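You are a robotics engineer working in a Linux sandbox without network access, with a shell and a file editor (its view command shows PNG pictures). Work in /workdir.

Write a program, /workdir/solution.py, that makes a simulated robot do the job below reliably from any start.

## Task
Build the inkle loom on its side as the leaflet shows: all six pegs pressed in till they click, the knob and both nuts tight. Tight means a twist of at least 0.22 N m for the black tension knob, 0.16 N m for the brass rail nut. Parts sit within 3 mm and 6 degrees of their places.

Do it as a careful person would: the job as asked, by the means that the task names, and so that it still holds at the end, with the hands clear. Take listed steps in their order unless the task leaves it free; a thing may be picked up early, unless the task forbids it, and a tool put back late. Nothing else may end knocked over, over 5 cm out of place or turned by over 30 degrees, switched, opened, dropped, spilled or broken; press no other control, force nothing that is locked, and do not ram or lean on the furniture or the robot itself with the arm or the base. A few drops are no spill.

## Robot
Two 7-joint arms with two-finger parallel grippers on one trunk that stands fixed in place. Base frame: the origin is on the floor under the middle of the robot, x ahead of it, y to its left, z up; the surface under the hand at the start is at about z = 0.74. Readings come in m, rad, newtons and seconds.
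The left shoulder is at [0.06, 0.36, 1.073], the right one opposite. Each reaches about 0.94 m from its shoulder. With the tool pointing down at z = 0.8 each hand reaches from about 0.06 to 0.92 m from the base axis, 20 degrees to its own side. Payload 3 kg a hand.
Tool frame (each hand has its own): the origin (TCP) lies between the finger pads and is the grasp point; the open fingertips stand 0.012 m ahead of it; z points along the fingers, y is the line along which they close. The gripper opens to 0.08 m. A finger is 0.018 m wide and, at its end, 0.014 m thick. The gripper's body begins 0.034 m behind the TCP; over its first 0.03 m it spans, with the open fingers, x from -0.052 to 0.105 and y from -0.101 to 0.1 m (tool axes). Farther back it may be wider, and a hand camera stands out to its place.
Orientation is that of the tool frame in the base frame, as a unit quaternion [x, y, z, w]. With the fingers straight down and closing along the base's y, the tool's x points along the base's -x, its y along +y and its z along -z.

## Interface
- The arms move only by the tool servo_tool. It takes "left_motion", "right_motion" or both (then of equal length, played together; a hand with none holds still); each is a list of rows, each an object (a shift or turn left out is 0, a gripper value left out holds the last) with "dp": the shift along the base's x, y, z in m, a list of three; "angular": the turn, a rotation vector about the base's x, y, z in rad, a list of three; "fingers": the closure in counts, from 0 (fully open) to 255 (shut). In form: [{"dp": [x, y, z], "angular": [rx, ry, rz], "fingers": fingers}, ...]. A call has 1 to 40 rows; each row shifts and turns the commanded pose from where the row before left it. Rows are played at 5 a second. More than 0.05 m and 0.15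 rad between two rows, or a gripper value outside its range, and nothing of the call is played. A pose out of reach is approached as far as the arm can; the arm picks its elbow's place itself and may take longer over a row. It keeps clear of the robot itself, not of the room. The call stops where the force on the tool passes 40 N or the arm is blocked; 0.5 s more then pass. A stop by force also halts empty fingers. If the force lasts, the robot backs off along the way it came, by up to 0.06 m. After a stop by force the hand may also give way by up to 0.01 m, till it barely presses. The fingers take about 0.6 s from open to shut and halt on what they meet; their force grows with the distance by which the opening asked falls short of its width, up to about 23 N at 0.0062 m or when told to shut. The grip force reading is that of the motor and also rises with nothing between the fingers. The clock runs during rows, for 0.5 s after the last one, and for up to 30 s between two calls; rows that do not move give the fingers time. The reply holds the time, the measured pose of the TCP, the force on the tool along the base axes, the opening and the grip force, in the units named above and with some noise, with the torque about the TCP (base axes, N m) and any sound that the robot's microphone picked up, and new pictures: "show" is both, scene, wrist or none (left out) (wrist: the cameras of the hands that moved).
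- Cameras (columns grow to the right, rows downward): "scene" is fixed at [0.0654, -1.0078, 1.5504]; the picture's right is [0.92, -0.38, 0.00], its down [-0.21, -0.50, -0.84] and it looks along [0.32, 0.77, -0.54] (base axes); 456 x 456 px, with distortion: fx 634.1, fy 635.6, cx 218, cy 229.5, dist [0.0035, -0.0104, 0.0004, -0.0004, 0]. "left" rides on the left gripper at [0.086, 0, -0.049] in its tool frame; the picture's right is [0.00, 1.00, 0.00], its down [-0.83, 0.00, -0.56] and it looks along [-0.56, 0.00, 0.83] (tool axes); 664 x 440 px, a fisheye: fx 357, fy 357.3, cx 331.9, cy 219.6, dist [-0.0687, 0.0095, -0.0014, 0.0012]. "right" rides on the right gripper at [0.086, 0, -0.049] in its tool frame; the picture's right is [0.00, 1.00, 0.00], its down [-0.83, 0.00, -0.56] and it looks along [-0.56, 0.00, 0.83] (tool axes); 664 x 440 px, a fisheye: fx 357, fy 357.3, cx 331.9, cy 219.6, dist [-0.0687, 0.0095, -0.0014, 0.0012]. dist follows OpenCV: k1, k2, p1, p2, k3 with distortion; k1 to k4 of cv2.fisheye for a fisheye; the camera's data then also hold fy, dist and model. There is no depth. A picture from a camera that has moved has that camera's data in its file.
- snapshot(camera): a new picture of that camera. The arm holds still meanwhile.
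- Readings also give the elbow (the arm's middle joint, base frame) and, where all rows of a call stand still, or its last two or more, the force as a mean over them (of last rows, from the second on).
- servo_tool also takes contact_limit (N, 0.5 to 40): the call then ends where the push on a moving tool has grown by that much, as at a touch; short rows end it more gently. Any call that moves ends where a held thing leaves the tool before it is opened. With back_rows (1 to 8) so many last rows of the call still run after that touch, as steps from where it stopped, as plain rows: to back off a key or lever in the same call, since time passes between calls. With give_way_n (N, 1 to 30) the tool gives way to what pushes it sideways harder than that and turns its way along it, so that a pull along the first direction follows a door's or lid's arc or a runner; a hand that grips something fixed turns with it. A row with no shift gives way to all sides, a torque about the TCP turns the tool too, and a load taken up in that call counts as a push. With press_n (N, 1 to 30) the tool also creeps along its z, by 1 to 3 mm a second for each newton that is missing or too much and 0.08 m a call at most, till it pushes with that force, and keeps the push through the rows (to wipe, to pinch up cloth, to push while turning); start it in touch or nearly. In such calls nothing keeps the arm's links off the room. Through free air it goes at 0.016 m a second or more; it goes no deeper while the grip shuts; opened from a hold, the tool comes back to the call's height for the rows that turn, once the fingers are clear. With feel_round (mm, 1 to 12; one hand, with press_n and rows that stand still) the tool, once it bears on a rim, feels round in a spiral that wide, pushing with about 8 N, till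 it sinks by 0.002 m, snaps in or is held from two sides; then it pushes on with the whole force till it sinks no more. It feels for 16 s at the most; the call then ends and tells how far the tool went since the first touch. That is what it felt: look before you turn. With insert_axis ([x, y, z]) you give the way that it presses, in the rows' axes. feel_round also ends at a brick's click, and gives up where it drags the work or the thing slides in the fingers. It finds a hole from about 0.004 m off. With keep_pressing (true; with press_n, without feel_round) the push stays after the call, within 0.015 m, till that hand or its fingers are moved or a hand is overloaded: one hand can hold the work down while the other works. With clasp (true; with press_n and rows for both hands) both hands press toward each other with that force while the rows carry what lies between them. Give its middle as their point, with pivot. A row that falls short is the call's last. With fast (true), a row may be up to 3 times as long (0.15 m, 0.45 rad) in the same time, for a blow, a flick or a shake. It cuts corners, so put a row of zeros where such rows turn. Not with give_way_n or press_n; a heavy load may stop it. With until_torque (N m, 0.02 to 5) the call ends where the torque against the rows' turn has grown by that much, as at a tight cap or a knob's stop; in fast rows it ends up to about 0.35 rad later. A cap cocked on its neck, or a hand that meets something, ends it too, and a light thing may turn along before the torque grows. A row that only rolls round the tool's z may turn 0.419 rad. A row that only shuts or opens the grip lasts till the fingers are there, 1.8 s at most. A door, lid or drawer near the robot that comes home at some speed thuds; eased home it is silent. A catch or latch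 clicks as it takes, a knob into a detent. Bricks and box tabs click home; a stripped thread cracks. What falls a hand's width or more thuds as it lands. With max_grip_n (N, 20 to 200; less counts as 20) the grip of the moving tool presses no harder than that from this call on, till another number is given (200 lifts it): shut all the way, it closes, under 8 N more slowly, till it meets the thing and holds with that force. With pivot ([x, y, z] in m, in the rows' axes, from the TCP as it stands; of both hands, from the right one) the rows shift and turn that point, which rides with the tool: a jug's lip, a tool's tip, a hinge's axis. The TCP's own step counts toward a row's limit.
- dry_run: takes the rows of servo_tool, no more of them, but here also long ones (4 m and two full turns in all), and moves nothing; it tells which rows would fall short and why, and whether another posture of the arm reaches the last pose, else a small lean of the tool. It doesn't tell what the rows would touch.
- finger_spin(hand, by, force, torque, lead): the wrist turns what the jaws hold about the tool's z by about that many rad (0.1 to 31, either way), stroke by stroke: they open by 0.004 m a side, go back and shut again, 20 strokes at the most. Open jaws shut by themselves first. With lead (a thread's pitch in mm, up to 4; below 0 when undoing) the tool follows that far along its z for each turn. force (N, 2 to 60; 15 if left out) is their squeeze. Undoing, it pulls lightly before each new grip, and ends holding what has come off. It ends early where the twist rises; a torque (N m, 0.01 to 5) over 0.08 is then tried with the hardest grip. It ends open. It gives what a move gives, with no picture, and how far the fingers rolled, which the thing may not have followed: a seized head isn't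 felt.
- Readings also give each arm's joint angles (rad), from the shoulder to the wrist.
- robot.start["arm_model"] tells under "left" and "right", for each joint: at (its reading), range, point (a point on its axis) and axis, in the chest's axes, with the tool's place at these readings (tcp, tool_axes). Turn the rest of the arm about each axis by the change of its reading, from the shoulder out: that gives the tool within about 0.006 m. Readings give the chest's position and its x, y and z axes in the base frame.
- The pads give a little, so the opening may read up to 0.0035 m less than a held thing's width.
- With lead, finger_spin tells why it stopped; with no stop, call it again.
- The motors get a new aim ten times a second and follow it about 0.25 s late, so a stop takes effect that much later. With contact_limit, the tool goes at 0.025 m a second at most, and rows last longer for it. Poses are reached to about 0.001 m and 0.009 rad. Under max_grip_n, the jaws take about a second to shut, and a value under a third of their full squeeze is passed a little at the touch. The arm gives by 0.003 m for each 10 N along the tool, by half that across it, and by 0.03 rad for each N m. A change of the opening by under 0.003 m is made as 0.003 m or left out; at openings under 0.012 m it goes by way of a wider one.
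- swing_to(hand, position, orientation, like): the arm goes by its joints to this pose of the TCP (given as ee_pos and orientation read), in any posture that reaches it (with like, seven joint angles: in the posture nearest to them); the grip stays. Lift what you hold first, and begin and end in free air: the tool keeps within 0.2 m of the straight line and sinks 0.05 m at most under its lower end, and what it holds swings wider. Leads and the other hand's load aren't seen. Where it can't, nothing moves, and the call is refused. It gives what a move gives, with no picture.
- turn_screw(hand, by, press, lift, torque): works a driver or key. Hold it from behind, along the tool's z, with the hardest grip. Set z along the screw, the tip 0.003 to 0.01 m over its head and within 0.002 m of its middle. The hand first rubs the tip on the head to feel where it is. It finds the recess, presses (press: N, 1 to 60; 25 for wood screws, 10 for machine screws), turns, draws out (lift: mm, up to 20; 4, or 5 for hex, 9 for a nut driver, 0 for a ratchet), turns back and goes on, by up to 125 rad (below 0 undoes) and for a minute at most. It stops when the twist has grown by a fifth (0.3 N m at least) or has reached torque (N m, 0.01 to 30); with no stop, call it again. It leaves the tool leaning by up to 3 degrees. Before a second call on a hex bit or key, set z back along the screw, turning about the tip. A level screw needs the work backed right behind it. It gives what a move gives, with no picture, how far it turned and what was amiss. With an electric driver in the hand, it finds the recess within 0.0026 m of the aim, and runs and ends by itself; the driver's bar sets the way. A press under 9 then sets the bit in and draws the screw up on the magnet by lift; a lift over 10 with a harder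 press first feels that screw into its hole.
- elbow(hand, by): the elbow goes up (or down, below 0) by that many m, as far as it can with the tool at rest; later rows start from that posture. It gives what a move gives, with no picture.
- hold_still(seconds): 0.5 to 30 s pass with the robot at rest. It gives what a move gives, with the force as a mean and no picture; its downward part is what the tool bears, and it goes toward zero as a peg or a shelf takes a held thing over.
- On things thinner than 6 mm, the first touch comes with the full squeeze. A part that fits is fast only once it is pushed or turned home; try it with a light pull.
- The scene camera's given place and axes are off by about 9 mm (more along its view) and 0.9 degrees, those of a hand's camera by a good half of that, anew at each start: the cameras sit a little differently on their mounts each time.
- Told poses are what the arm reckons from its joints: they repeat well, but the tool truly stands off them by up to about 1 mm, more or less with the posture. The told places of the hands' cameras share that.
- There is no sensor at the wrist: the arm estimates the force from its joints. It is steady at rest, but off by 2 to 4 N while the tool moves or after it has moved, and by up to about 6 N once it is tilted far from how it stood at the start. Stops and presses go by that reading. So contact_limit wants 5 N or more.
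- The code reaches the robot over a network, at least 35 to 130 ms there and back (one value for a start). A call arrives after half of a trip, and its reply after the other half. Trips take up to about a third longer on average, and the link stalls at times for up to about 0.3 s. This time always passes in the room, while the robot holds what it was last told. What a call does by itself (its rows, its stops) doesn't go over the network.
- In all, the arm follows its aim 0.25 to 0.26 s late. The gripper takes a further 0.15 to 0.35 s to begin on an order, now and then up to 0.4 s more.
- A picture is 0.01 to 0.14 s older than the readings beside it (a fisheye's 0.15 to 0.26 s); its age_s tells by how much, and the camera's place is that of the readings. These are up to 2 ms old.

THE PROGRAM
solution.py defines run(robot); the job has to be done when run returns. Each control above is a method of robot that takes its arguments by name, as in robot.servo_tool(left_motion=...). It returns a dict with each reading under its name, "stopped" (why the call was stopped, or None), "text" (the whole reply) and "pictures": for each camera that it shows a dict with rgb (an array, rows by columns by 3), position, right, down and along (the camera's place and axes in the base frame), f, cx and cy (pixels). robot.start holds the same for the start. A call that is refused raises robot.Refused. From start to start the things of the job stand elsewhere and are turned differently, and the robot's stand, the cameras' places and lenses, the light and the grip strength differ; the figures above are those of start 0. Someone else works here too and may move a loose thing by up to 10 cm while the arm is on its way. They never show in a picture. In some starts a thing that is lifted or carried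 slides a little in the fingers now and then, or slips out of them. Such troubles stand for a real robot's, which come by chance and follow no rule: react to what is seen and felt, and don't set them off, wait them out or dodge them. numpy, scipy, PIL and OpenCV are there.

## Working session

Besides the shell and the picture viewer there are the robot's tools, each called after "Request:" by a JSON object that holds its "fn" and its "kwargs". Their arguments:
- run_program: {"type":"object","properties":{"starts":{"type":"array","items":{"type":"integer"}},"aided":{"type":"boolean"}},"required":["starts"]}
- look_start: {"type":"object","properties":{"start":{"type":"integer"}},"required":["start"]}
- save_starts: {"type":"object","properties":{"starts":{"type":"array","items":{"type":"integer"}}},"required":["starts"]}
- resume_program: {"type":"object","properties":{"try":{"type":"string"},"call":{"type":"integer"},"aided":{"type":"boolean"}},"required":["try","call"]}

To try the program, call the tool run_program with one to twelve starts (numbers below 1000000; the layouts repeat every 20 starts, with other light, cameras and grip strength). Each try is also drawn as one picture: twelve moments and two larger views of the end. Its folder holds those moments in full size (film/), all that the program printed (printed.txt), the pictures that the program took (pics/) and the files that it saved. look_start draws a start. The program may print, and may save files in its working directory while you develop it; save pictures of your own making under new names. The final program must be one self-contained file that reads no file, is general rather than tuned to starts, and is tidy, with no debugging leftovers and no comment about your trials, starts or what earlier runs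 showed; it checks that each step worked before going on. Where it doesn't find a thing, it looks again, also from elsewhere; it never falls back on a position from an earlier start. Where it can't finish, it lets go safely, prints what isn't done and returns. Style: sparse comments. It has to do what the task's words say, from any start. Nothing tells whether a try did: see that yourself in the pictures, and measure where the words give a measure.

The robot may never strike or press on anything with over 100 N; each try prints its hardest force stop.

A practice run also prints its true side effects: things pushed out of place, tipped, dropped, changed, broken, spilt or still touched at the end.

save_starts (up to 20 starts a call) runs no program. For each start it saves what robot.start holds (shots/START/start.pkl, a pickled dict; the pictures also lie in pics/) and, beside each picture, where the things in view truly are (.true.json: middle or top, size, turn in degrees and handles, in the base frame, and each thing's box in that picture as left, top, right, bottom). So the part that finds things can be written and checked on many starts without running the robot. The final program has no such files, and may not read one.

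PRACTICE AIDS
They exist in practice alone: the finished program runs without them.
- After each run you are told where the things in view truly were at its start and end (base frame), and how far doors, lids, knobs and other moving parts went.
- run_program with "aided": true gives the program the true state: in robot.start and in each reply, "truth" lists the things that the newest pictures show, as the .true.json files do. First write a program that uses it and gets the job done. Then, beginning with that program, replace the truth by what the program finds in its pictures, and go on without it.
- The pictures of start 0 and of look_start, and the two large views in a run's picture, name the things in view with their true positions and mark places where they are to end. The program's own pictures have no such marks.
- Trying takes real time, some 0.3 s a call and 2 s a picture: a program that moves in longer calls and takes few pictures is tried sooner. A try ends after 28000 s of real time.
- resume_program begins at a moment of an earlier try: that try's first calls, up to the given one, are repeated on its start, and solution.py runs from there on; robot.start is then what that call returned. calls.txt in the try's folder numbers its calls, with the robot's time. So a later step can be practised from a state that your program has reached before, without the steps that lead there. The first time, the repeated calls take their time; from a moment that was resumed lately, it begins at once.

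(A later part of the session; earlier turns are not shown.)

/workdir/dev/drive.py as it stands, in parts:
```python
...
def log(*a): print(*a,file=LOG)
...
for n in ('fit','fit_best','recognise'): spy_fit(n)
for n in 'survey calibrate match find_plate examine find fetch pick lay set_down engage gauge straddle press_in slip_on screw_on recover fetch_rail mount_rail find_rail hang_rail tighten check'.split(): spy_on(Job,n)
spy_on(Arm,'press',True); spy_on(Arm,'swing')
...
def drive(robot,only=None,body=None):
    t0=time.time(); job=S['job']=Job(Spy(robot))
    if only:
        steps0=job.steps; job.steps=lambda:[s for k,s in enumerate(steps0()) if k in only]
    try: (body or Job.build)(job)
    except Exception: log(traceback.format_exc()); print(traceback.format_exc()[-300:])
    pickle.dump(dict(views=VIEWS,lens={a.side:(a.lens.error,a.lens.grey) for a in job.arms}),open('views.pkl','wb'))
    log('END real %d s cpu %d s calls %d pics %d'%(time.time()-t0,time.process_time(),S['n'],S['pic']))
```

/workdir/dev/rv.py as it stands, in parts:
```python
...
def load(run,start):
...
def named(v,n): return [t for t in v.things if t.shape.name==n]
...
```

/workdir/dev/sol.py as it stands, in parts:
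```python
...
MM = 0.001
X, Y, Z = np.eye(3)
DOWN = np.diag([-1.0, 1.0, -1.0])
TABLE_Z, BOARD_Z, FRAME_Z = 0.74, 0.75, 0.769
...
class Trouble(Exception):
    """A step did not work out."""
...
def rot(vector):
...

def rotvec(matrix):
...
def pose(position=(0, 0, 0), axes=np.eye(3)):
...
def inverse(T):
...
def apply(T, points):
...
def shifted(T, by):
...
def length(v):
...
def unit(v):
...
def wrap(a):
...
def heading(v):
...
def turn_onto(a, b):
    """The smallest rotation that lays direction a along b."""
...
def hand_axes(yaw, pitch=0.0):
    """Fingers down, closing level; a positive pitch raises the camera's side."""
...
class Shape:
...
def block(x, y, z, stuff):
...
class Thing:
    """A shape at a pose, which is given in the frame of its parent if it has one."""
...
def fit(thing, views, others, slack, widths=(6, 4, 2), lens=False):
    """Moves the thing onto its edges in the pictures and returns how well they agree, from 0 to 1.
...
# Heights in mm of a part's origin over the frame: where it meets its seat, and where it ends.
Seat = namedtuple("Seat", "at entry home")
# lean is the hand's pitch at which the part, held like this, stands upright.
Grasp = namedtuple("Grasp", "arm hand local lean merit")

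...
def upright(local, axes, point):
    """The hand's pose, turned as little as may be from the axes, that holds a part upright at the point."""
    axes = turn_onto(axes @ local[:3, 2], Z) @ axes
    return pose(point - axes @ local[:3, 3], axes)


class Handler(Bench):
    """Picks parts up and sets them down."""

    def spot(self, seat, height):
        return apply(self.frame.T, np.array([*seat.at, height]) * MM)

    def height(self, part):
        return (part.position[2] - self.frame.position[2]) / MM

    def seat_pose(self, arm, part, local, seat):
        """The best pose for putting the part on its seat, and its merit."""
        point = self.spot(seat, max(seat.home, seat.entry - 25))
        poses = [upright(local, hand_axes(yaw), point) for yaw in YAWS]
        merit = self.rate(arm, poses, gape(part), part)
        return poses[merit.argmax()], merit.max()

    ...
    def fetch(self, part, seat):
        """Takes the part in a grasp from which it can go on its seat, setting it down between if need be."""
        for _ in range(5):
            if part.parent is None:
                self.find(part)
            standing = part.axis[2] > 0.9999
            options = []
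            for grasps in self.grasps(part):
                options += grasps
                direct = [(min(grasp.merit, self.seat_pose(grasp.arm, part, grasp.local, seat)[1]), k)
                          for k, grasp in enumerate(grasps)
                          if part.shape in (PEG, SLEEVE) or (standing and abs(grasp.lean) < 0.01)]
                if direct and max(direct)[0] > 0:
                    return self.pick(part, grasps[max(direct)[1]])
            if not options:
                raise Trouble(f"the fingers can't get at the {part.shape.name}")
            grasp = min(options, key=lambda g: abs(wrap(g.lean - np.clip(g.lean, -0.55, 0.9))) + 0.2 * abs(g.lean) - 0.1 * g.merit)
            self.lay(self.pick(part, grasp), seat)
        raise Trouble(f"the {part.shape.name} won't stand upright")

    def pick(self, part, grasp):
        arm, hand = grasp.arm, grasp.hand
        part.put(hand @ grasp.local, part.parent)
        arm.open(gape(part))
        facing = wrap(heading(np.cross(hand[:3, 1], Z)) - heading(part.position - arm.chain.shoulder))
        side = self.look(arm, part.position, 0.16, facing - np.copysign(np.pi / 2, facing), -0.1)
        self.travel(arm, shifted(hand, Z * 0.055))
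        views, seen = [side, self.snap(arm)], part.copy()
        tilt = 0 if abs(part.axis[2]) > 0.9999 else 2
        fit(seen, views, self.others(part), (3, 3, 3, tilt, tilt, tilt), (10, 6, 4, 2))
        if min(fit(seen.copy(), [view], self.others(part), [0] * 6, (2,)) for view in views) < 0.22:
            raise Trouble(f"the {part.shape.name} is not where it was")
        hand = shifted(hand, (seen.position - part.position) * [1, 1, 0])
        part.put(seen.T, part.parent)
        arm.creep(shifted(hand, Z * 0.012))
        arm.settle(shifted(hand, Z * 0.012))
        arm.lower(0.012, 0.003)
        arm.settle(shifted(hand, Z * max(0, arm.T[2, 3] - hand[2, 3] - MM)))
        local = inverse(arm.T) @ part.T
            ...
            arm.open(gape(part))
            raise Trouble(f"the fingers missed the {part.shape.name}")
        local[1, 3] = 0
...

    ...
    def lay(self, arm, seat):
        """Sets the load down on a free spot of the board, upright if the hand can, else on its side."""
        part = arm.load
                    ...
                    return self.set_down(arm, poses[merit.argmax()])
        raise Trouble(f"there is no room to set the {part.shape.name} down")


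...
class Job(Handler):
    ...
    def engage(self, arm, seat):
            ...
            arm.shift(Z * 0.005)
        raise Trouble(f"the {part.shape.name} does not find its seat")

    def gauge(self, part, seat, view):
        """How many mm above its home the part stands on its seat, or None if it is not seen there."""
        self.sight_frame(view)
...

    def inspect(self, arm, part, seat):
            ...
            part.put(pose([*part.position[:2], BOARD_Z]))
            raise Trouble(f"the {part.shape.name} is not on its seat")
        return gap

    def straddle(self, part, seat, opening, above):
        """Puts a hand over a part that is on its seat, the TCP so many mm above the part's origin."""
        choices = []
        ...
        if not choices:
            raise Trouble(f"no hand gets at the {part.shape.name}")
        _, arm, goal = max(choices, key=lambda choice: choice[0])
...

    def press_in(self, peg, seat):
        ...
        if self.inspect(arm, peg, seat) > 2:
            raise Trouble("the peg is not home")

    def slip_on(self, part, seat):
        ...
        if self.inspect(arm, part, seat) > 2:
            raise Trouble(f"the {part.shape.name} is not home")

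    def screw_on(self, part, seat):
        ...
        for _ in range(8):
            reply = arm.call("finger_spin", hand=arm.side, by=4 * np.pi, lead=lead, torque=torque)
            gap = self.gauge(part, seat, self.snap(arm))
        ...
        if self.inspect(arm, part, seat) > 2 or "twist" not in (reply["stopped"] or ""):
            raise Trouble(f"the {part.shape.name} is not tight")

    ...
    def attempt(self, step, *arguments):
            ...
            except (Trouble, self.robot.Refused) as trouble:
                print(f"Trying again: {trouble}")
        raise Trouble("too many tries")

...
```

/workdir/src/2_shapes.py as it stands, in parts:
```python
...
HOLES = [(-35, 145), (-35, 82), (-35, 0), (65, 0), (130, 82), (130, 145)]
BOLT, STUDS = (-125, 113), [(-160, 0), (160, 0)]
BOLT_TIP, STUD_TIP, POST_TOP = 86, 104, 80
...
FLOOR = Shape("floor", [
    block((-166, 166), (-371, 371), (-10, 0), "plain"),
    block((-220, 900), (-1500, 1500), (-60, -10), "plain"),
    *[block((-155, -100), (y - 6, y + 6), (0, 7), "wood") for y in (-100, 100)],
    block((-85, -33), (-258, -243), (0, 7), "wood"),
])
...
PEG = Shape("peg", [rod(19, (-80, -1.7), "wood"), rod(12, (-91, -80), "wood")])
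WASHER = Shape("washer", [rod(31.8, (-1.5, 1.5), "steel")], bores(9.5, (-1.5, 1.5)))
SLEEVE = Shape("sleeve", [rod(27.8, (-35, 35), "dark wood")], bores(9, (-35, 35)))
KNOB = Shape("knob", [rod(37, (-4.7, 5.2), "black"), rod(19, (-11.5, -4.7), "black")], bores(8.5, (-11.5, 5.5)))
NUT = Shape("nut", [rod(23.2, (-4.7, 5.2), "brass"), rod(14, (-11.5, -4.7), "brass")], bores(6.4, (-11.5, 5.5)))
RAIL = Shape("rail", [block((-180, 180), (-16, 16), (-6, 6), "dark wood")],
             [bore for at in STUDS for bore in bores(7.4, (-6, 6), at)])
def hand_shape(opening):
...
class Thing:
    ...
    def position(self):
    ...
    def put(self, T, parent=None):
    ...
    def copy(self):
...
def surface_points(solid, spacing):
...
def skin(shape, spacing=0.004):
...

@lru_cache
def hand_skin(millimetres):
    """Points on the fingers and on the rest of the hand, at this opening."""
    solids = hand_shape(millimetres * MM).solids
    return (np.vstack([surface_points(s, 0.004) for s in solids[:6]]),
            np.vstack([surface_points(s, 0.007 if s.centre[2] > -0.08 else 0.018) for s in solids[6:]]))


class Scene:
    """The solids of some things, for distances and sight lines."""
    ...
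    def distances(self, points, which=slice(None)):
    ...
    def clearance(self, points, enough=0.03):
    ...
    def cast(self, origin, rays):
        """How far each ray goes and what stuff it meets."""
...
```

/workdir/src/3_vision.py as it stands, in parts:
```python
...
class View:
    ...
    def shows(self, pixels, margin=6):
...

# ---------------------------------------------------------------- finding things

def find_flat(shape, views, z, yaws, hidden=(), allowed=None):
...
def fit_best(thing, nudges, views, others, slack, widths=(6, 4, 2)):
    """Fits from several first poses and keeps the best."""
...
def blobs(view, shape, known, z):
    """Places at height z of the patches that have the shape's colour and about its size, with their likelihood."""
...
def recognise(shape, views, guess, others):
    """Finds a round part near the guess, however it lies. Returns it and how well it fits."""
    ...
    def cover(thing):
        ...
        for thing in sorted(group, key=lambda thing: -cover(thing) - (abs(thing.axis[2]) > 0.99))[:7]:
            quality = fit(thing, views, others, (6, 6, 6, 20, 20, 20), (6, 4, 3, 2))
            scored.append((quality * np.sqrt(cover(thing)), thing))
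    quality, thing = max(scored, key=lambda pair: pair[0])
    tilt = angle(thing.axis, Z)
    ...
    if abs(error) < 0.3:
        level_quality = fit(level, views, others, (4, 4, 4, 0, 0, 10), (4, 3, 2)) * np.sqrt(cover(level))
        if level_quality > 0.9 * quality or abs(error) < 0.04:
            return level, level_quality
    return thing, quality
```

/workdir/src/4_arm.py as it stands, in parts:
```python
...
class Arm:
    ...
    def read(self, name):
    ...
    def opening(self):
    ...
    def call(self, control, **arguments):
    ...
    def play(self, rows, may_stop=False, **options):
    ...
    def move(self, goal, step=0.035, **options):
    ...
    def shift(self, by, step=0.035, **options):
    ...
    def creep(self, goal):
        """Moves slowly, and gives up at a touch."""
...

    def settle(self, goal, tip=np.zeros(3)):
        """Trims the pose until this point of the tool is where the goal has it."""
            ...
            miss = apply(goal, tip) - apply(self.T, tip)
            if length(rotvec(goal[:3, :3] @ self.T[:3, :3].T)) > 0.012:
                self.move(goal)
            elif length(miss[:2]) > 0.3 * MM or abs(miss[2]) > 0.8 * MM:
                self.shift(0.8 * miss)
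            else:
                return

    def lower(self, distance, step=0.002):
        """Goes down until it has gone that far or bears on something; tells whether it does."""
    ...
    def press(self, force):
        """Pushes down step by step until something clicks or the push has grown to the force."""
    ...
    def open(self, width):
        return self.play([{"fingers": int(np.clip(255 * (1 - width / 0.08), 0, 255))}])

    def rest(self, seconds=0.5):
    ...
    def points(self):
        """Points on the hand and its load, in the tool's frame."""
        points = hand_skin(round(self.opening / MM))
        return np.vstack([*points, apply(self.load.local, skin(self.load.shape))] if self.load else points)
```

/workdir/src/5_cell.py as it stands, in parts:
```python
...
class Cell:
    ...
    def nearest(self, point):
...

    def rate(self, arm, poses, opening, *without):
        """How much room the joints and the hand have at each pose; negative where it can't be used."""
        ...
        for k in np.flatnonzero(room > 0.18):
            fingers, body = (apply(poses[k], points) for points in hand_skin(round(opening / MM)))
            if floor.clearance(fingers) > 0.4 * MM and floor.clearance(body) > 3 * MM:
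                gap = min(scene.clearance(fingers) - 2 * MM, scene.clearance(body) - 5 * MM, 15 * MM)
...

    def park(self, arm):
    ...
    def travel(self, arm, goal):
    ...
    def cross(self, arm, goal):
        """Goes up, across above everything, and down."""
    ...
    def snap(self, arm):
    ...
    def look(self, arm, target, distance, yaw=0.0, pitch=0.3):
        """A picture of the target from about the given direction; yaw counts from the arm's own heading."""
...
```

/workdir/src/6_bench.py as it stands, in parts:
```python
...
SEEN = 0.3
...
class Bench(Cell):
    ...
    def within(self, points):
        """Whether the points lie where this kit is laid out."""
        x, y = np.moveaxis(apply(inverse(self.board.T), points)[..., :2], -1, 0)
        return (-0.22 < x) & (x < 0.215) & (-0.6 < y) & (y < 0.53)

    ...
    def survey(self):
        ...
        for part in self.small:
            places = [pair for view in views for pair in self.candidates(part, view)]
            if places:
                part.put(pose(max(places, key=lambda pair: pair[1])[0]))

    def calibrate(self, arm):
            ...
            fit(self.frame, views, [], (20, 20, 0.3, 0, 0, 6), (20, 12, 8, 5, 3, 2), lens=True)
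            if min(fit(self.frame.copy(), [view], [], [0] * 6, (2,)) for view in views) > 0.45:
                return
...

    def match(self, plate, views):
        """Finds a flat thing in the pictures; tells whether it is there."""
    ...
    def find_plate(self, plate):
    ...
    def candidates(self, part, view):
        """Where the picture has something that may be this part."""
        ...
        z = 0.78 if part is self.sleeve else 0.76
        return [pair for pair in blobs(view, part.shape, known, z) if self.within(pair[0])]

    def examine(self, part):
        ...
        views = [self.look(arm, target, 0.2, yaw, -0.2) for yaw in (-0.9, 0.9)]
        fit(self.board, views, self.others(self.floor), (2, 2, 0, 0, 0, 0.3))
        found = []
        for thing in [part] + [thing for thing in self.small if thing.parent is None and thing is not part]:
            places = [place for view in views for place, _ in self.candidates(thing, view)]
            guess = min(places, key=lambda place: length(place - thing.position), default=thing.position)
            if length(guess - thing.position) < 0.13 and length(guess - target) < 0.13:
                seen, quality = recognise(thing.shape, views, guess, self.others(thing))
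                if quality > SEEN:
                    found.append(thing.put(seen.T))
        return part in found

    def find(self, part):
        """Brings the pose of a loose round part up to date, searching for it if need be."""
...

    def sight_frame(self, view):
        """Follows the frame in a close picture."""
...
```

View /workdir/dev/a.png

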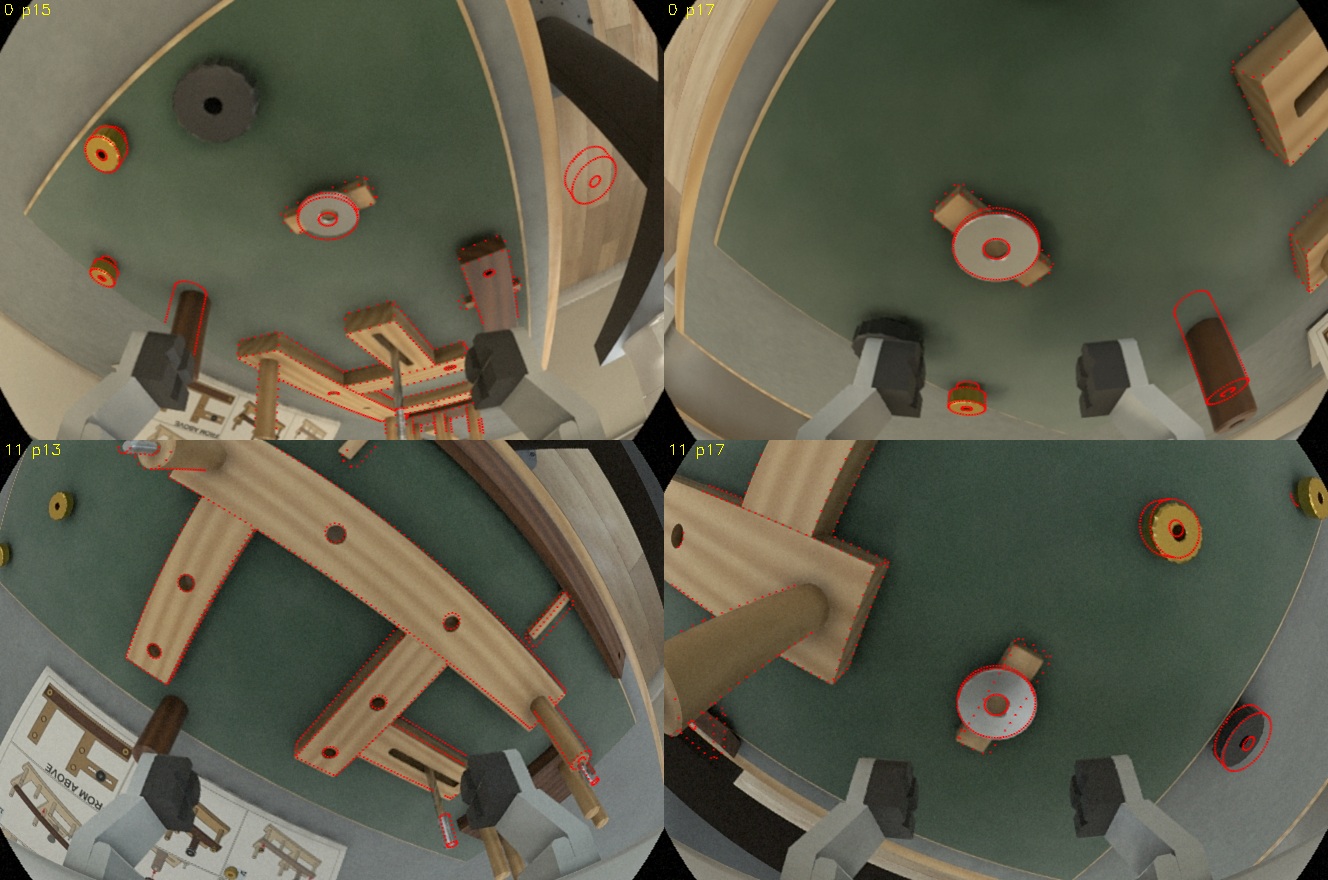

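```bash
cd /workdir/dev; cat > t.py <<'E'
from rv import *
import itertools
# washer rest and rail rests in board axes, from truth of the board
for run,s,ns in ((19,0,(14,15,16,17)),(19,4,(14,15,16,17)),(19,13,(14,15,16,17))):
    V=load(run,s); vs=[V[n] for n in ns]; th=V[18].things; b=named(V[14],'board') or named(V[14],'floor'); b=b[0]; w=named(V[17],'washer')[0]
    best=[]
    for L,W,H in itertools.product((46,50,54),(10,12,14),(7,)):
        t=Thing(Shape('r',[block((-L/2,L/2),(-W/2,W/2),(-H,0),'wood')]),pose([-0.06,-0.25,0.007]),b); q=fit(t,vs,[w],(3,3,1,0,0,1),(6,4,2)); best.append((round(q,2),L,W,t.local[:3,3]*1000,apply(inverse(b.T),w.position)*1000))
    print(s,*sorted(best,key=lambda x:-x[0])[:2],sep='\n  ')
    vs=[V[n] for n in range(3,14)]
    for y in (-0.1,0.1):
        best=[]
        for L,W in itertools.product((44,50,56),(8,10,12)):
            t=Thing(Shape('r',[block((-L/2,L/2),(-W/2,W/2),(-7,0),'wood')]),pose([-0.13,y,0.007]),b); q=fit(t,vs,[x for x in th if x.shape.name in('rail','frame')],(3,3,1,0,0,1),(6,4,2)); best.append((round(q,2),L,W,t.local[:3,3]*1000))
        print('  ',*sorted(best,key=lambda x:-x[0])[:2])
E
python t.py
```

```text
0
  (0.38, 50, 14, array([ -59.284, -250.148,    7.982]), array([ -59.435, -249.834,    9.194]))
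  (0.37, 50, 10, array([ -59.387, -251.877,    8.233]), array([ -59.435, -249.834,    9.194]))
   (0.24, 50, 8, array([-130.615, -100.517,    8.045])) (0.24, 50, 10, array([-130.63 , -100.057,    7.996]))
   (0.31, 50, 8, array([-129.954,  100.057,    8.909])) (0.3, 50, 10, array([-129.985,   99.974,    8.414]))
4
  (0.26, 50, 14, array([ -59.404, -249.238,    7.965]), array([ -59.461, -248.197,    9.003]))
  (0.23, 50, 12, array([ -59.431, -249.253,    8.032]), array([ -59.461, -248.197,    9.003]))
   (0.32, 44, 8, array([-128.334,  -99.359,    9.747])) (0.32, 50, 8, array([-130.725,  -99.394,    9.69 ]))
   (0.48, 44, 8, array([-131.05 ,  100.706,    9.358])) (0.47, 50, 8, array([-129.986,  100.609,    9.379]))
13
  (0.43, 50, 14, array([ -60.12 , -249.604,    7.633]), array([ -60.618, -249.728,    9.529]))
  (0.41, 50, 10, array([ -60.302, -251.3  ,    8.032]), array([ -60.618, -249.728,    9.529]))
   (0.27, 50, 8, array([-130.28 , -100.135,    7.44 ])) (0.26, 44, 8, array([-131.83 , -100.702,    6.742]))
   (0.29, 50, 8, array([-130.409,  101.077,    7.397])) (0.29, 50, 10, array([-130.565,  100.776,    7.19 ]))
```

```bash
cd /workdir; python - <<'E'
def sub(p,*pairs):
    s=open(p).read()
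    for a,b in pairs:
        assert s.count(a)==1,(p,a,s.count(a))
        s=s.replace(a,b)
    open(p,'w').write(s)
sub('src/2_shapes.py',('''(y - 6, y + 6), (0, 7)''','''(y - 5, y + 5), (0, 7)'''),('''block((-85, -33), (-258, -243), (0, 7)''','''block((-86, -34), (-258, -242), (0, 7)'''),
('''@lru_cache
def hand_skin(millimetres):
    """Points on the fingers and on the rest of the hand, at this opening."""
    solids = hand_shape(millimetres * MM).solids
    return (np.vstack([surface_points(s, 0.004) for s in solids[:6]]),
            np.vstack([surface_points(s, 0.007 if s.centre[2] > -0.08 else 0.018) for s in solids[6:]]))
''','''@lru_cache
def hand_skin(*openings):
    """Points on the fingers, at these openings, and on the rest of the hand."""
    return (np.vstack([surface_points(s, 0.004) for opening in openings for s in hand_shape(opening).solids[:6]]),
            np.vstack([surface_points(s, 0.007 if s.centre[2] > -0.08 else 0.018) for s in hand_shape(0).solids[6:]]))
'''))
sub('src/4_arm.py',('hand_skin(round(self.opening / MM))','hand_skin(round(self.opening, 3))'),
('''    def settle(self, goal, tip=np.zeros(3)):''','''    def settle(self, goal, tip=np.zeros(3), slew=0.012):'''),
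('''            if length(rotvec(goal[:3, :3] @ self.T[:3, :3].T)) > 0.012:
                self.move(goal)
            elif length(miss[:2]) > 0.3 * MM or abs(miss[2]) > 0.8 * MM:
                self.shift(0.8 * miss)
''','''            turn = rotvec(goal[:3, :3] @ self.T[:3, :3].T)
            if length(turn) > 0.012:
                self.move(goal)
            elif length(miss[:2]) > 0.3 * MM or abs(miss[2]) > 0.8 * MM or abs(turn[2]) > slew:
                self.play([{"dp": (0.8 * miss).tolist(), "angular": [0, 0, 0.8 * turn[2]]}])
'''),
('''        return self.play([{"fingers": int(np.clip(255 * (1 - width / 0.08), 0, 255))}])
''','''        row = [{"fingers": int(np.clip(255 * (1 - width / 0.08), 0, 255))}]
        if self.play(row, may_stop=True)["stopped"]:
            self.shift(Z * MM)
            self.play(row)
'''))
sub('src/5_cell.py',('''    def rate(self, arm, poses, opening, *without):''','''    def rate(self, arm, poses, openings, *without):'''),
('hand_skin(round(opening / MM))','hand_skin(*openings)'),('floor.clearance(fingers) > 0.4 * MM','floor.clearance(fingers) > MM'))
sub('src/6_bench.py',('''        fit(self.board, views, self.others(self.floor), (2, 2, 0, 0, 0, 0.3))
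''',''),
('''            places = [pair for view in views for pair in self.candidates(part, view)]
''','''            places = [(place, score - length(place - view.T[:3, 3])) for view in views for place, score in self.candidates(part, view)]
'''),
('''        return [pair for pair in blobs(view, part.shape, known, z) if self.within(pair[0])]
''','''        return [pair for pair in blobs(view, part.shape, known, z) if self.within(pair[0] - 0.025 * X)]
'''),
('''(x < 0.215)''','''(x < 0.2)'''),
('''            places = [place for view in views for place, _ in self.candidates(thing, view)]
            guess = min(places, key=lambda place: length(place - thing.position), default=thing.position)
            if length(guess - thing.position) < 0.13 and length(guess - target) < 0.13:
                seen, quality = recognise(thing.shape, views, guess, self.others(thing))
                if quality > SEEN:
                    found.append(thing.put(seen.T))
        return part in found
''','''            places = [(min(length(place - thing.position), 0.05) - 0.02 * score, place)
                      for view in views for place, score in self.candidates(thing, view)]
            guess = min(places, key=lambda pair: pair[0], default=(0, thing.position))[1]
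            if length(guess - target) < 0.14:
                seen, quality = recognise(thing.shape, views, guess, self.others(thing))
                if quality > SEEN and self.sunk(seen) < 0.012:
                    found.append(thing.put(shifted(seen.T, Z * self.sunk(seen) * (0 < self.sunk(seen) < 0.004))))
        return part in found

    def sunk(self, part):
        """How deep the part would lie in the surface under its middle."""
        level = 1 - Scene([self.floor]).cast(np.array([*part.position[:2], 1]), -Z[None])[0][0]
        return level - apply(part.T, skin(part.shape))[:, 2].min()
'''),
('''    def sight_frame(''','''    def find_rail(self):
        for _ in range(2):
            rail, arm = self.rail, self.nearest(self.rail.position)
            if self.within(rail.position):
                ahead = wrap(2 * heading(rail.T[:3, 1])) / 2 - heading(rail.position - arm.chain.shoulder)
                views = [self.look(arm, rail.position, 0.25, ahead + yaw, pitch) for yaw, pitch in ((0, 0.6), (-1, 0.2))]
                self.match(rail, views)
                starts = [rail.T @ pose(axes=rot(X * roll)) for roll in (0, -0.4, 0.4)]
                if fit_best(rail, starts, views, self.others(rail), (10, 10, 10, 20, 20, 20), (12, 8, 5, 3, 2)) > 0.5:
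                    return
            self.find_plate(rail)
        raise Trouble("the rail is not clearly seen")

    def sight_frame('''))
E
cat > src/7_job.py <<'E'
# ---------------------------------------------------------------- handling parts

YAWS = np.radians(np.arange(0, 360, 15))
PITCHES = (0, -0.2, 0.25, -0.4, 0.5, -0.55, 0.7, 0.9)
LIFTS = np.array([4, 5.5, 7, 8.5, 10, 11.6]) * MM
ABOUT_FACE, UPSIDE_DOWN = pose(axes=rot(Z * np.pi)), pose(axes=DOWN)
# Heights in mm of a part's origin over the frame: where it meets its seat, and where it ends.
Seat = namedtuple("Seat", "at entry home")
# local is the part's pose in the tool's frame; lean is the hand's tilt at which it would stand upright.
Grasp = namedtuple("Grasp", "arm hand local lean merit")


def girth(part):
    return 2 * part.shape.solids[0].half[1]


def gape(part):
    return girth(part) + 0.013


def stroke(part):
    return girth(part), gape(part)


def upright(local, axes, point):
    """The hand's pose, turned as little as may be from the axes, that holds a part upright at the point."""
    axes = turn_onto(axes @ local[:3, 2], Z) @ axes
    return pose(point - axes @ local[:3, 3], axes)


def round_grips(part):
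    """Ways to take a round part: the lean, the part's pose and the hand's poses."""
    either_way = part.shape in (WASHER, SLEEVE)
    for T in (part.T, part.T @ UPSIDE_DOWN)[:1 + either_way]:
        axis = T[:3, 2]
        if either_way and axis[2] < -0.1:
            continue
        point = apply(T, Z * MM * {PEG: (-10, -14), SLEEVE: (25, 15)}.get(part.shape, (0, 0))[int(axis[2] < 0.7)])
        for yaws in [YAWS] if length(axis[:2]) < 0.01 else [[heading(axis)], [heading(-axis)]]:
            tilt = np.arctan2(axis @ rot(Z * yaws[0])[:, 0], axis[2])
            for pitch in {*PITCHES, np.clip(tilt, min(PITCHES), max(PITCHES)).round(3)}:
                yield wrap(pitch - tilt), T, [pose(point, hand_axes(yaw, pitch)) for yaw in yaws]


def rail_grips(rail):
    """Ways to take the rail by its middle: square on, or rolled part of the way toward plumb."""
    T = rail.T if rail.axis[2] > 0 else rail.T @ UPSIDE_DOWN
    roll = np.arctan2(T[2, 1], T[2, 2])
    for lean in np.arange(0, min(abs(roll), 0.3) + 0.01, 0.1):
        level = T @ pose(axes=rot(-X * np.copysign(lean, roll)))
        yield lean, T, [level @ UPSIDE_DOWN, level @ ABOUT_FACE @ UPSIDE_DOWN]


class Handler(Bench):
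    """Picks parts up and sets them down."""

    def seated(self, seat, height):
        return self.frame.T @ pose(np.array([*seat.at, height]) * MM)

    def height(self, part):
        return (part.position[2] - self.frame.position[2]) / MM

    def seat_pose(self, arm, part, local, seat):
        """The best pose for putting the part on its seat, and its merit."""
        T = self.seated(seat, max(seat.home, seat.entry - 25))
        if part is self.rail:
            poses = [T @ inverse(local), T @ ABOUT_FACE @ inverse(local)]
        else:
            poses = [upright(local, hand_axes(yaw), T[:3, 3]) for yaw in YAWS]
        merit = self.rate(arm, poses, stroke(part), part)
        best = np.argmax([m + (m > 0) * 0.1 * (1 + T[:3, 1] @ arm.T[:3, 1]) for m, T in zip(merit, poses)])
        return poses[best], merit[best]

    def grasps(self, part):
        """Each arm's best grasp, in one list for each lean, the least lean first."""
        ways = rail_grips(part) if part is self.rail else round_grips(part)
        for lean, T, hands in sorted(ways, key=lambda way: abs(way[0])):
            found = []
            for arm in self.arms:
                for lift in LIFTS[LIFTS * abs(hands[0][2, 0]) < 6.5 * MM]:
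                    poses = [shifted(hand, Z * lift) for hand in hands]
                    merit = self.rate(arm, poses, stroke(part), part)
                    if merit.max() > 0:
                        hand = poses[merit.argmax()]
                        merit = min(merit.max(), 1) - 40 * lift - length(part.position - arm.chain.shoulder)
                        found.append(Grasp(arm, hand, inverse(hand) @ T, lean, merit))
                        break
            yield found

    def fetch(self, part, seat):
        """Takes the part in a grasp from which it can go on its seat, setting it down between if need be."""
        for _ in range(5):
            if part is self.rail:
                self.find_rail()
            elif part.parent is None:
                self.find(part)
            options = []
            for grasps in self.grasps(part):
                options += grasps
                fitting = [grasp for grasp in grasps
                           if part.shape not in THREADS or (part.axis[2] > 0.9999 and abs(grasp.lean) < 0.01)]
                merits = [self.seat_pose(grasp.arm, part, grasp.local, seat)[1] for grasp in fitting]
                ranked = [(grasp.merit + min(merit, 1), grasp) for grasp, merit in zip(fitting, merits) if merit > 0]
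                if ranked:
                    return self.pick(part, max(ranked, key=lambda pair: pair[0])[1])
            if not options:
                raise Trouble(f"the fingers can't get at the {part.shape.name}")
            self.lay(self.pick(part, min(options, key=lambda grasp: (
                abs(grasp.lean - np.clip(grasp.lean, min(PITCHES), max(PITCHES))) + 0.2 * abs(grasp.lean) - 0.3 * grasp.merit))), seat)
        raise Trouble(f"the {part.shape.name} won't stand upright")

    def pick(self, part, grasp):
        arm, hand, others = grasp.arm, grasp.hand, self.others(part)
        part.put(hand @ grasp.local, part.parent)
        arm.open(gape(part))
        facing = wrap(heading(np.cross(hand[:3, 1], Z)) - heading(part.position - arm.chain.shoulder))
        yaw = facing - np.copysign(np.pi / 2, facing)
        side = self.look(arm, part.position, *((0.23, yaw, 0.4) if part is self.rail else (0.16, yaw, -0.1)))
        self.travel(arm, shifted(hand, Z * 0.055))
        views, seen = [side, self.snap(arm)], part.copy()
        turn = 2 if part is self.rail or abs(part.axis[2]) < 0.9999 else 0
        fit(seen, views, others, (3, 3, 3, turn, turn, turn), (10, 6, 4, 2))
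        if min(quality(seen, view, others) for view in views) < 0.22:
            raise Trouble(f"the {part.shape.name} is not where it was")
        slew = rot(Z * rotvec(seen.T[:3, :3] @ part.T[:3, :3].T)[2])
        hand = pose(hand[:3, 3] + (seen.position - part.position) * [1, 1, 0], slew @ hand[:3, :3])
        part.put(seen.T, part.parent)
        above = shifted(hand, Z * 0.014)
        arm.creep(above)
        arm.settle(above)
        if arm.lower(0.014 + 2 * MM * (grasp.local[2, 3] > 0.01), 0.003):
            arm.shift(Z * 0.7 * MM)
        arm.settle(shifted(hand, Z * (arm.T[2, 3] - hand[2, 3])))
        local = inverse(arm.T) @ part.T
        arm.open(0)
        if not -4 * MM < arm.opening - girth(part) < 3 * MM:
            arm.open(gape(part))
            raise Trouble(f"the fingers missed the {part.shape.name}")
        self.taken_from = Thing(part.shape, part.local, part.parent)
        square = Y * np.sign(local[1, 1]) if part is self.rail else unit(local[:3, 2] * [1, 0, 1])
        local = pose(local[:3, 3] * [1, 0, 1], turn_onto(local[:3, 1 if part is self.rail else 2], square) @ local[:3, :3])
        arm.load = part.put(arm.T @ local, arm)
        arm.shift(Z * 0.025, 0.006)
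        return arm

    def release(self, arm, parent=None):
        part, arm.load = arm.load, None
        part.put(part.T, parent)
        arm.open(gape(part))

    def set_down(self, arm, goal, parent=None):
        self.travel(arm, shifted(goal, Z * 0.015))
        arm.settle(shifted(goal, Z * 0.015))
        if arm.lower(0.018, 0.003):
            arm.shift(Z * MM)
        self.release(arm, parent)
        arm.shift(Z * 0.04, 0.01)

    def lay(self, arm, seat):
        """Sets the load down on a free spot of the board, upright if the hand can, else on its side."""
        part = arm.load
        if part is self.rail:
            rest = self.board.T @ pose([-0.13, 0, 0.013], rot(Z * np.pi / 2))
            poses = [rest @ inverse(part.local), rest @ ABOUT_FACE @ inverse(part.local)]
            return self.set_down(arm, poses[self.rate(arm, poses, stroke(part)).argmax()])
        lean = np.arctan2(part.local[0, 2], -part.local[2, 2])
        limit = {PEG: -1, SLEEVE: 0.2}.get(part.shape, 0.45)
        tilts = [(wrap(pitch - lean), pitch) for pitch in {*PITCHES, np.clip(lean, min(PITCHES), max(PITCHES))}]
        tilts.sort(key=lambda pair: abs(pair[0]) if abs(pair[0]) < limit else 1 + abs(abs(pair[0]) - np.pi / 2))
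        users = [user for user in self.arms if self.seat_pose(user, part, shifted(UPSIDE_DOWN, Z * LIFTS[0]), seat)[1] > 0]
        spots = apply(self.board.T, [(x, y, 0) for x in np.arange(-0.06, 0.13, 0.02) for y in np.arange(-0.33, 0.34, 0.02)])
        raised = Thing(Shape("rests", FLOOR.solids[2:]), self.floor.T)
        free = Scene([raised, *self.others(self.floor, part)]).distances(spots + 0.005 * Z).min(0)
        far = np.max([np.min([length((spots - user.chain.shoulder)[:, :2]) for user in group], 0)
                      for group in (users or self.arms, [arm])], 0)
        order = np.argsort(0.5 * np.maximum(far - 0.68, 0) + 0.01 * length(spots - part.position) - np.minimum(free, 0.075))
        for (tilt, pitch), spot in product(tilts[:4], spots[order[:40:4]]):
            poses = []
            for yaw in YAWS:
                axes = hand_axes(yaw, pitch)
                points = apply(part.local, skin(part.shape)) @ axes.T
                poses.append(pose(spot - [*points.mean(0)[:2], points[:, 2].min() - 2 * MM], axes))
            merit = self.rate(arm, poses, stroke(part))
            if abs(tilt) > limit:
                ends = np.array([(T @ part.local)[:3, 2] for T in poses])
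                merit = np.where(merit > 0, merit + 0.5 + 0.5 * ends @ unit(arm.chain.shoulder - spot), -1)
            if merit.max() > 0:
                return self.set_down(arm, poses[merit.argmax()])
        raise Trouble(f"there is no room to set the {part.shape.name} down")


# ---------------------------------------------------------------- the job

# Where to try next, in mm along the hand's x and y, when a part has missed its seat.
SEARCH = [(0, 0), (0, 0), (1.3, 0), (-1.3, 0), (0, 1.3), (0, -1.3), (2.6, 0), (-2.6, 0),
          (1.5, 1.5), (-1.5, -1.5), (1.5, -1.5), (-1.5, 1.5)]
THREADS = {KNOB: (1.25, 0.28), NUT: (1.0, 0.2)}


class Job(Handler):
    def sight_load(self, arm, view, slack):
        """Follows the held part, which may have slid in the fingers; slack counts in its own axes."""
        part = arm.load
        seen = Thing(part.shape, pose(), part.copy())
        starts = [shifted(part.T, -Z * drop * MM) for drop in ((0, 3, 6) if slack[2] > 2 else (0,))]
        if fit_best(seen, starts, [view], self.others(part), slack, (12, 7, 4, 2)) > 0.2:
            part.put(seen.T, arm)

    def engage(self, arm, seat):
        """Brings a round part over its seat and lowers it until it has entered."""
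        part = arm.load
        hand = self.seat_pose(arm, part, part.local, seat)[0]
        self.travel(arm, shifted(hand, Z * (seat.entry + 22 - max(seat.home, seat.entry - 25)) * MM))
        across = unit(arm.T[:3, 1] * [1, 1, 0])
        for k, (x, y) in enumerate(SEARCH):
            if k < 2:
                view = self.snap(arm)
                self.sight_load(arm, view, (0.4, 0.4, 3, 1.5, 1.5, 0) if k == 0 else (0.7, 0.7, 1, 1.5, 1.5, 0))
                self.sight_frame(view)
            point = self.seated(seat, seat.entry + 4)[:3, 3] + (x * np.cross(across, Z) + y * across) * MM
            goal = upright(part.local, arm.T[:3, :3], point)
            arm.creep(goal)
            arm.settle(goal, apply(part.local, Z * skin(part.shape)[:, 2].min()))
            arm.lower(0.011)
            if self.height(part) < seat.entry - 3:
                return
            if k == 0:
                part.put(shifted(part.T, Z * MM * (seat.entry - self.height(part))), arm)
            arm.shift(Z * 0.005)
        raise Trouble(f"the {part.shape.name} does not find its seat")

    def engage_rail(self, arm, seat):
        """Lowers the rail onto both studs. An end that misses tips it in the fingers, which shows."""
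        rail, slack, hung = self.rail, (0.1, 0.5, 3, 1, 3, 0.5), np.ones(2)
        hand = self.seat_pose(arm, rail, rail.local, seat)[0]
        self.travel(arm, shifted(hand, Z * (seat.entry + 22 - seat.home) * MM))
        for x, y in SEARCH[1:]:
            view = self.snap(arm)
            self.sight_load(arm, view, slack)
            self.sight_frame(view)
            T = self.seated(seat, seat.entry + 4)
            if T[:3, 0] @ rail.T[:3, 0] < 0:
                T = T @ ABOUT_FACE
            aside = y * hung
            goal = T @ pose(np.array([x, aside.mean(), 0]) * MM, rot(Z * (aside[1] - aside[0]) / 320)) @ inverse(rail.local)
            arm.creep(goal)
            arm.settle(goal, rail.local[:3, 3], 0.002)
            arm.lower(0.011)
            self.sight_load(arm, self.snap(arm), slack)
            ends = apply(inverse(self.frame.T) @ rail.T, np.array([(*at, 0) for at in STUDS]) * MM)[:, 2] / MM
            hung = ends > seat.entry - 3
            if not hung.any():
                return
            arm.shift(Z * 0.025, 0.008)
        raise Trouble("the rail does not find its studs")

    def gauge(self, part, seat, view):
        """How many mm above its home the part stands on its seat, or None if it is not seen there."""
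        self.sight_frame(view)
        seen = Thing(part.shape, pose(), self.frame)
        starts = [self.seated(seat, height) for height in np.arange(seat.home, min(seat.entry, seat.home + 13), 3)]
        slack = {PEG: (1.5, 1.5, 3, 2, 2, 0), RAIL: (0.4, 0.4, 3, 1, 3, 0.2)}.get(part.shape, (0.4, 0.4, 3, 1, 1, 0))
        if fit_best(seen, starts, [view], self.others(part), slack, (6, 4, 2)) > 0.25:
            part.put(seen.T, self.frame)
            return self.height(part) - seat.home

    def inspect(self, arm, part, seat):
        arm.shift(Z * 0.05, 0.015)
        gap = self.gauge(part, seat, self.snap(arm))
        for yaw in (-0.9, 0.9):
            if gap is None:
                gap = self.gauge(part, seat, self.look(arm, self.seated(seat, seat.home)[:3, 3], 0.18, yaw, 0.1))
        if gap is None:
            part.put(pose([*part.position[:2], BOARD_Z]))
            raise Trouble(f"the {part.shape.name} is not on its seat")
        return gap

    def straddle(self, part, seat, openings, above):
        """Puts a hand over a part that is on its seat, the TCP so many mm above the part's origin."""
        choices = []
        for arm, pitch in product(self.arms, (0, -0.3, 0.3) if part.shape is PEG else (0,)):
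            poses = [pose(part.position + Z * (above + 8 * abs(pitch)) * MM, hand_axes(yaw, pitch)) for yaw in YAWS]
            merit = self.rate(arm, poses, openings, part)
            if merit.max() > 0:
                choices.append((merit.max() - 3 * abs(pitch), arm, poses[merit.argmax()]))
        if not choices:
            raise Trouble(f"no hand gets at the {part.shape.name}")
        _, arm, goal = max(choices, key=lambda choice: choice[0])
        arm.open(max(openings))
        self.travel(arm, shifted(goal, Z * 0.04))
        before = part.position
        self.gauge(part, seat, self.snap(arm))
        goal = shifted(goal, part.position - before)
        arm.creep(goal)
        arm.settle(goal)
        return arm

    def press_in(self, peg, seat):
        if peg.parent is not self.frame:
            arm = self.fetch(peg, seat)
            self.engage(arm, seat)
            clicked = arm.press(17)
            self.release(arm, self.frame)
            arm.shift(Z * 0.03)
            if clicked:
                return
        arm = self.straddle(peg, seat, (0,), 18)
        arm.lower(0.015)
        arm.press(32)
        if self.inspect(arm, peg, seat) > 2:
            raise Trouble("the peg is not home")

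    def slip_on(self, part, seat):
        arm = self.fetch(part, seat)
        (self.engage_rail if part is self.rail else self.engage)(arm, seat)
        drops = np.arange(0, self.height(part) - seat.home + 4, 2) * MM
        free = self.rate(arm, [shifted(arm.T, -Z * drop) for drop in drops], stroke(part), part) > 0
        arm.lower(drops[np.cumprod(free).sum() - 1] * free[0], 0.003)
        if self.height(part) > seat.entry - 15:
            raise Trouble(f"the {part.shape.name} sticks on its way down")
        self.release(arm, self.frame)
        if self.inspect(arm, part, seat) > 2:
            raise Trouble(f"the {part.shape.name} is not home")

    def screw_on(self, part, seat):
        lead, torque = THREADS[part.shape]
        if part.parent is self.frame:
            arm = self.straddle(part, seat, stroke(part), 4)
        else:
            arm = self.fetch(part, seat)
            self.engage(arm, seat)
            arm.lower(0.006)
            arm.load = None
            part.put(part.T, self.frame)
        for _ in range(8):
            reply = arm.call("finger_spin", hand=arm.side, by=4 * np.pi, lead=lead, torque=torque)
            gap = self.gauge(part, seat, self.snap(arm))
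            if gap is None or reply["stopped"]:
                break
            arm.settle(pose(self.seated(seat, seat.home + gap + 4)[:3, 3], turn_onto(arm.T[:3, 2], -Z) @ arm.T[:3, :3]))
        if self.inspect(arm, part, seat) > 2 or "twist" not in (reply["stopped"] or ""):
            raise Trouble(f"the {part.shape.name} is not tight")

    def steps(self):
        holes = sorted(HOLES, key=lambda at: -length(self.seated(Seat(at, 0, 0), 0)[:3, 3] - self.left.chain.shoulder))
        pegs = sorted(self.pegs, key=lambda peg: length(peg.position - self.right.chain.shoulder))
        return [*[(self.press_in, peg, Seat(at, 91, 80)) for peg, at in zip(pegs, holes)],
                (self.slip_on, self.washer, Seat(BOLT, BOLT_TIP + 1.5, 1.5)),
                (self.slip_on, self.sleeve, Seat(BOLT, BOLT_TIP + 35, 38)),
                (self.screw_on, self.knob, Seat(BOLT, BOLT_TIP + 11.5, 84.5)),
                (self.slip_on, self.rail, Seat((0, 0), STUD_TIP + 6, POST_TOP + 6)),
                *[(self.screw_on, nut, Seat(at, STUD_TIP + 11.5, POST_TOP + 23.5)) for nut, at in zip(self.nuts, STUDS)]]

    def recover(self):
        for arm in self.arms:
            if arm.load:
                self.set_down(arm, self.taken_from.T @ inverse(arm.load.local), self.taken_from.parent)
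        self.find_plate(self.frame)

    def attempt(self, step, *arguments):
        for count in range(4):
            try:
                if count:
                    self.recover()
                return step(*arguments)
            except (Trouble, self.robot.Refused) as trouble:
                print(f"Trying again: {trouble}")
        raise Trouble("too many tries")

    def build(self):
        self.survey()
        for step in self.steps():
            self.attempt(*step)
        for arm in self.arms:
            self.park(arm)


def run(robot):
    Job(robot).build()
E
python - <<'E'
def sub(p,*pairs):
    s=open(p).read()
    for a,b in pairs:
        assert s.count(a)==1,(p,a,s.count(a))
        s=s.replace(a,b)
    open(p,'w').write(s)
open('/workdir/dev/ed.py','w').write('''def sub(p,*pairs):
    p='/workdir/'+p; s=open(p).read()
    for a,b in pairs:
        assert s.count(a)==1,(p,a,s.count(a))
        s=s.replace(a,b)
    open(p,'w').write(s)
def method(p,name,new):
    import re
    p='/workdir/'+p; s=open(p).read()
    m=re.search(r'^( *)def %s\\(.*?(?=^\\n(?:\\n*)(?:\\1def |\\1@|class |def |# ---|[A-Z_]+ =)|\\Z)'%name,s,re.S|re.M)
    open(p,'w').write(s[:m.start()]+new+s[m.end():])
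''')
sub('/workdir/src/3_vision.py',('''# ---------------------------------------------------------------- finding things
''','''def quality(thing, view, others):
    return fit(thing.copy(), [view], others, [0] * 6, (2,))


# ---------------------------------------------------------------- finding things
'''),('''            quality = fit(thing, views, others, (6, 6, 6, 20, 20, 20), (6, 4, 3, 2))
            scored.append((quality * np.sqrt(cover(thing)), thing))
    quality, thing''','''            edges = fit(thing, views, others, (6, 6, 6, 20, 20, 20), (6, 4, 3, 2))
            scored.append((edges * np.sqrt(cover(thing)), thing))
    score, thing'''),('''        level_quality = fit(''','''        level_score = fit('''),('''        if level_quality > 0.9 * quality or abs(error) < 0.04:
            return level, level_quality
    return thing, quality''','''        if level_score > 0.9 * score or abs(error) < 0.04:
            return level, level_score
    return thing, score'''))
sub('/workdir/src/6_bench.py',('min(fit(self.frame.copy(), [view], [], [0] * 6, (2,)) for view in views)','min(quality(self.frame, view, []) for view in views)'),
('seen, quality = recognise','seen, score = recognise'),('if quality > SEEN','if score > SEEN'))
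sub('/workdir/dev/drive.py',("hang_rail","engage_rail"),("        steps0=job.steps; job.steps=lambda:[s for k,s in enumerate(steps0()) if k in only]","        steps0=job.steps; job.steps=lambda:[steps0()[k] for k in only]"),
("    except Exception: log(traceback.format_exc()); print(traceback.format_exc()[-300:])","    except Trouble as e: log('FAILED',e); print('FAILED')\n    except Exception: log(traceback.format_exc()); print(traceback.format_exc()[-300:])"))
E
./build.sh; cat > solution.py <<'E'
import sys,os; sys.path.insert(0,'/workdir/dev')
from drive import drive
def run(robot): drive(robot,only=(6,7,8) if int(os.getcwd().split('start')[-1])%20 in (4,13,11) else (9,10,11))
E
```

```text
(no output)
```

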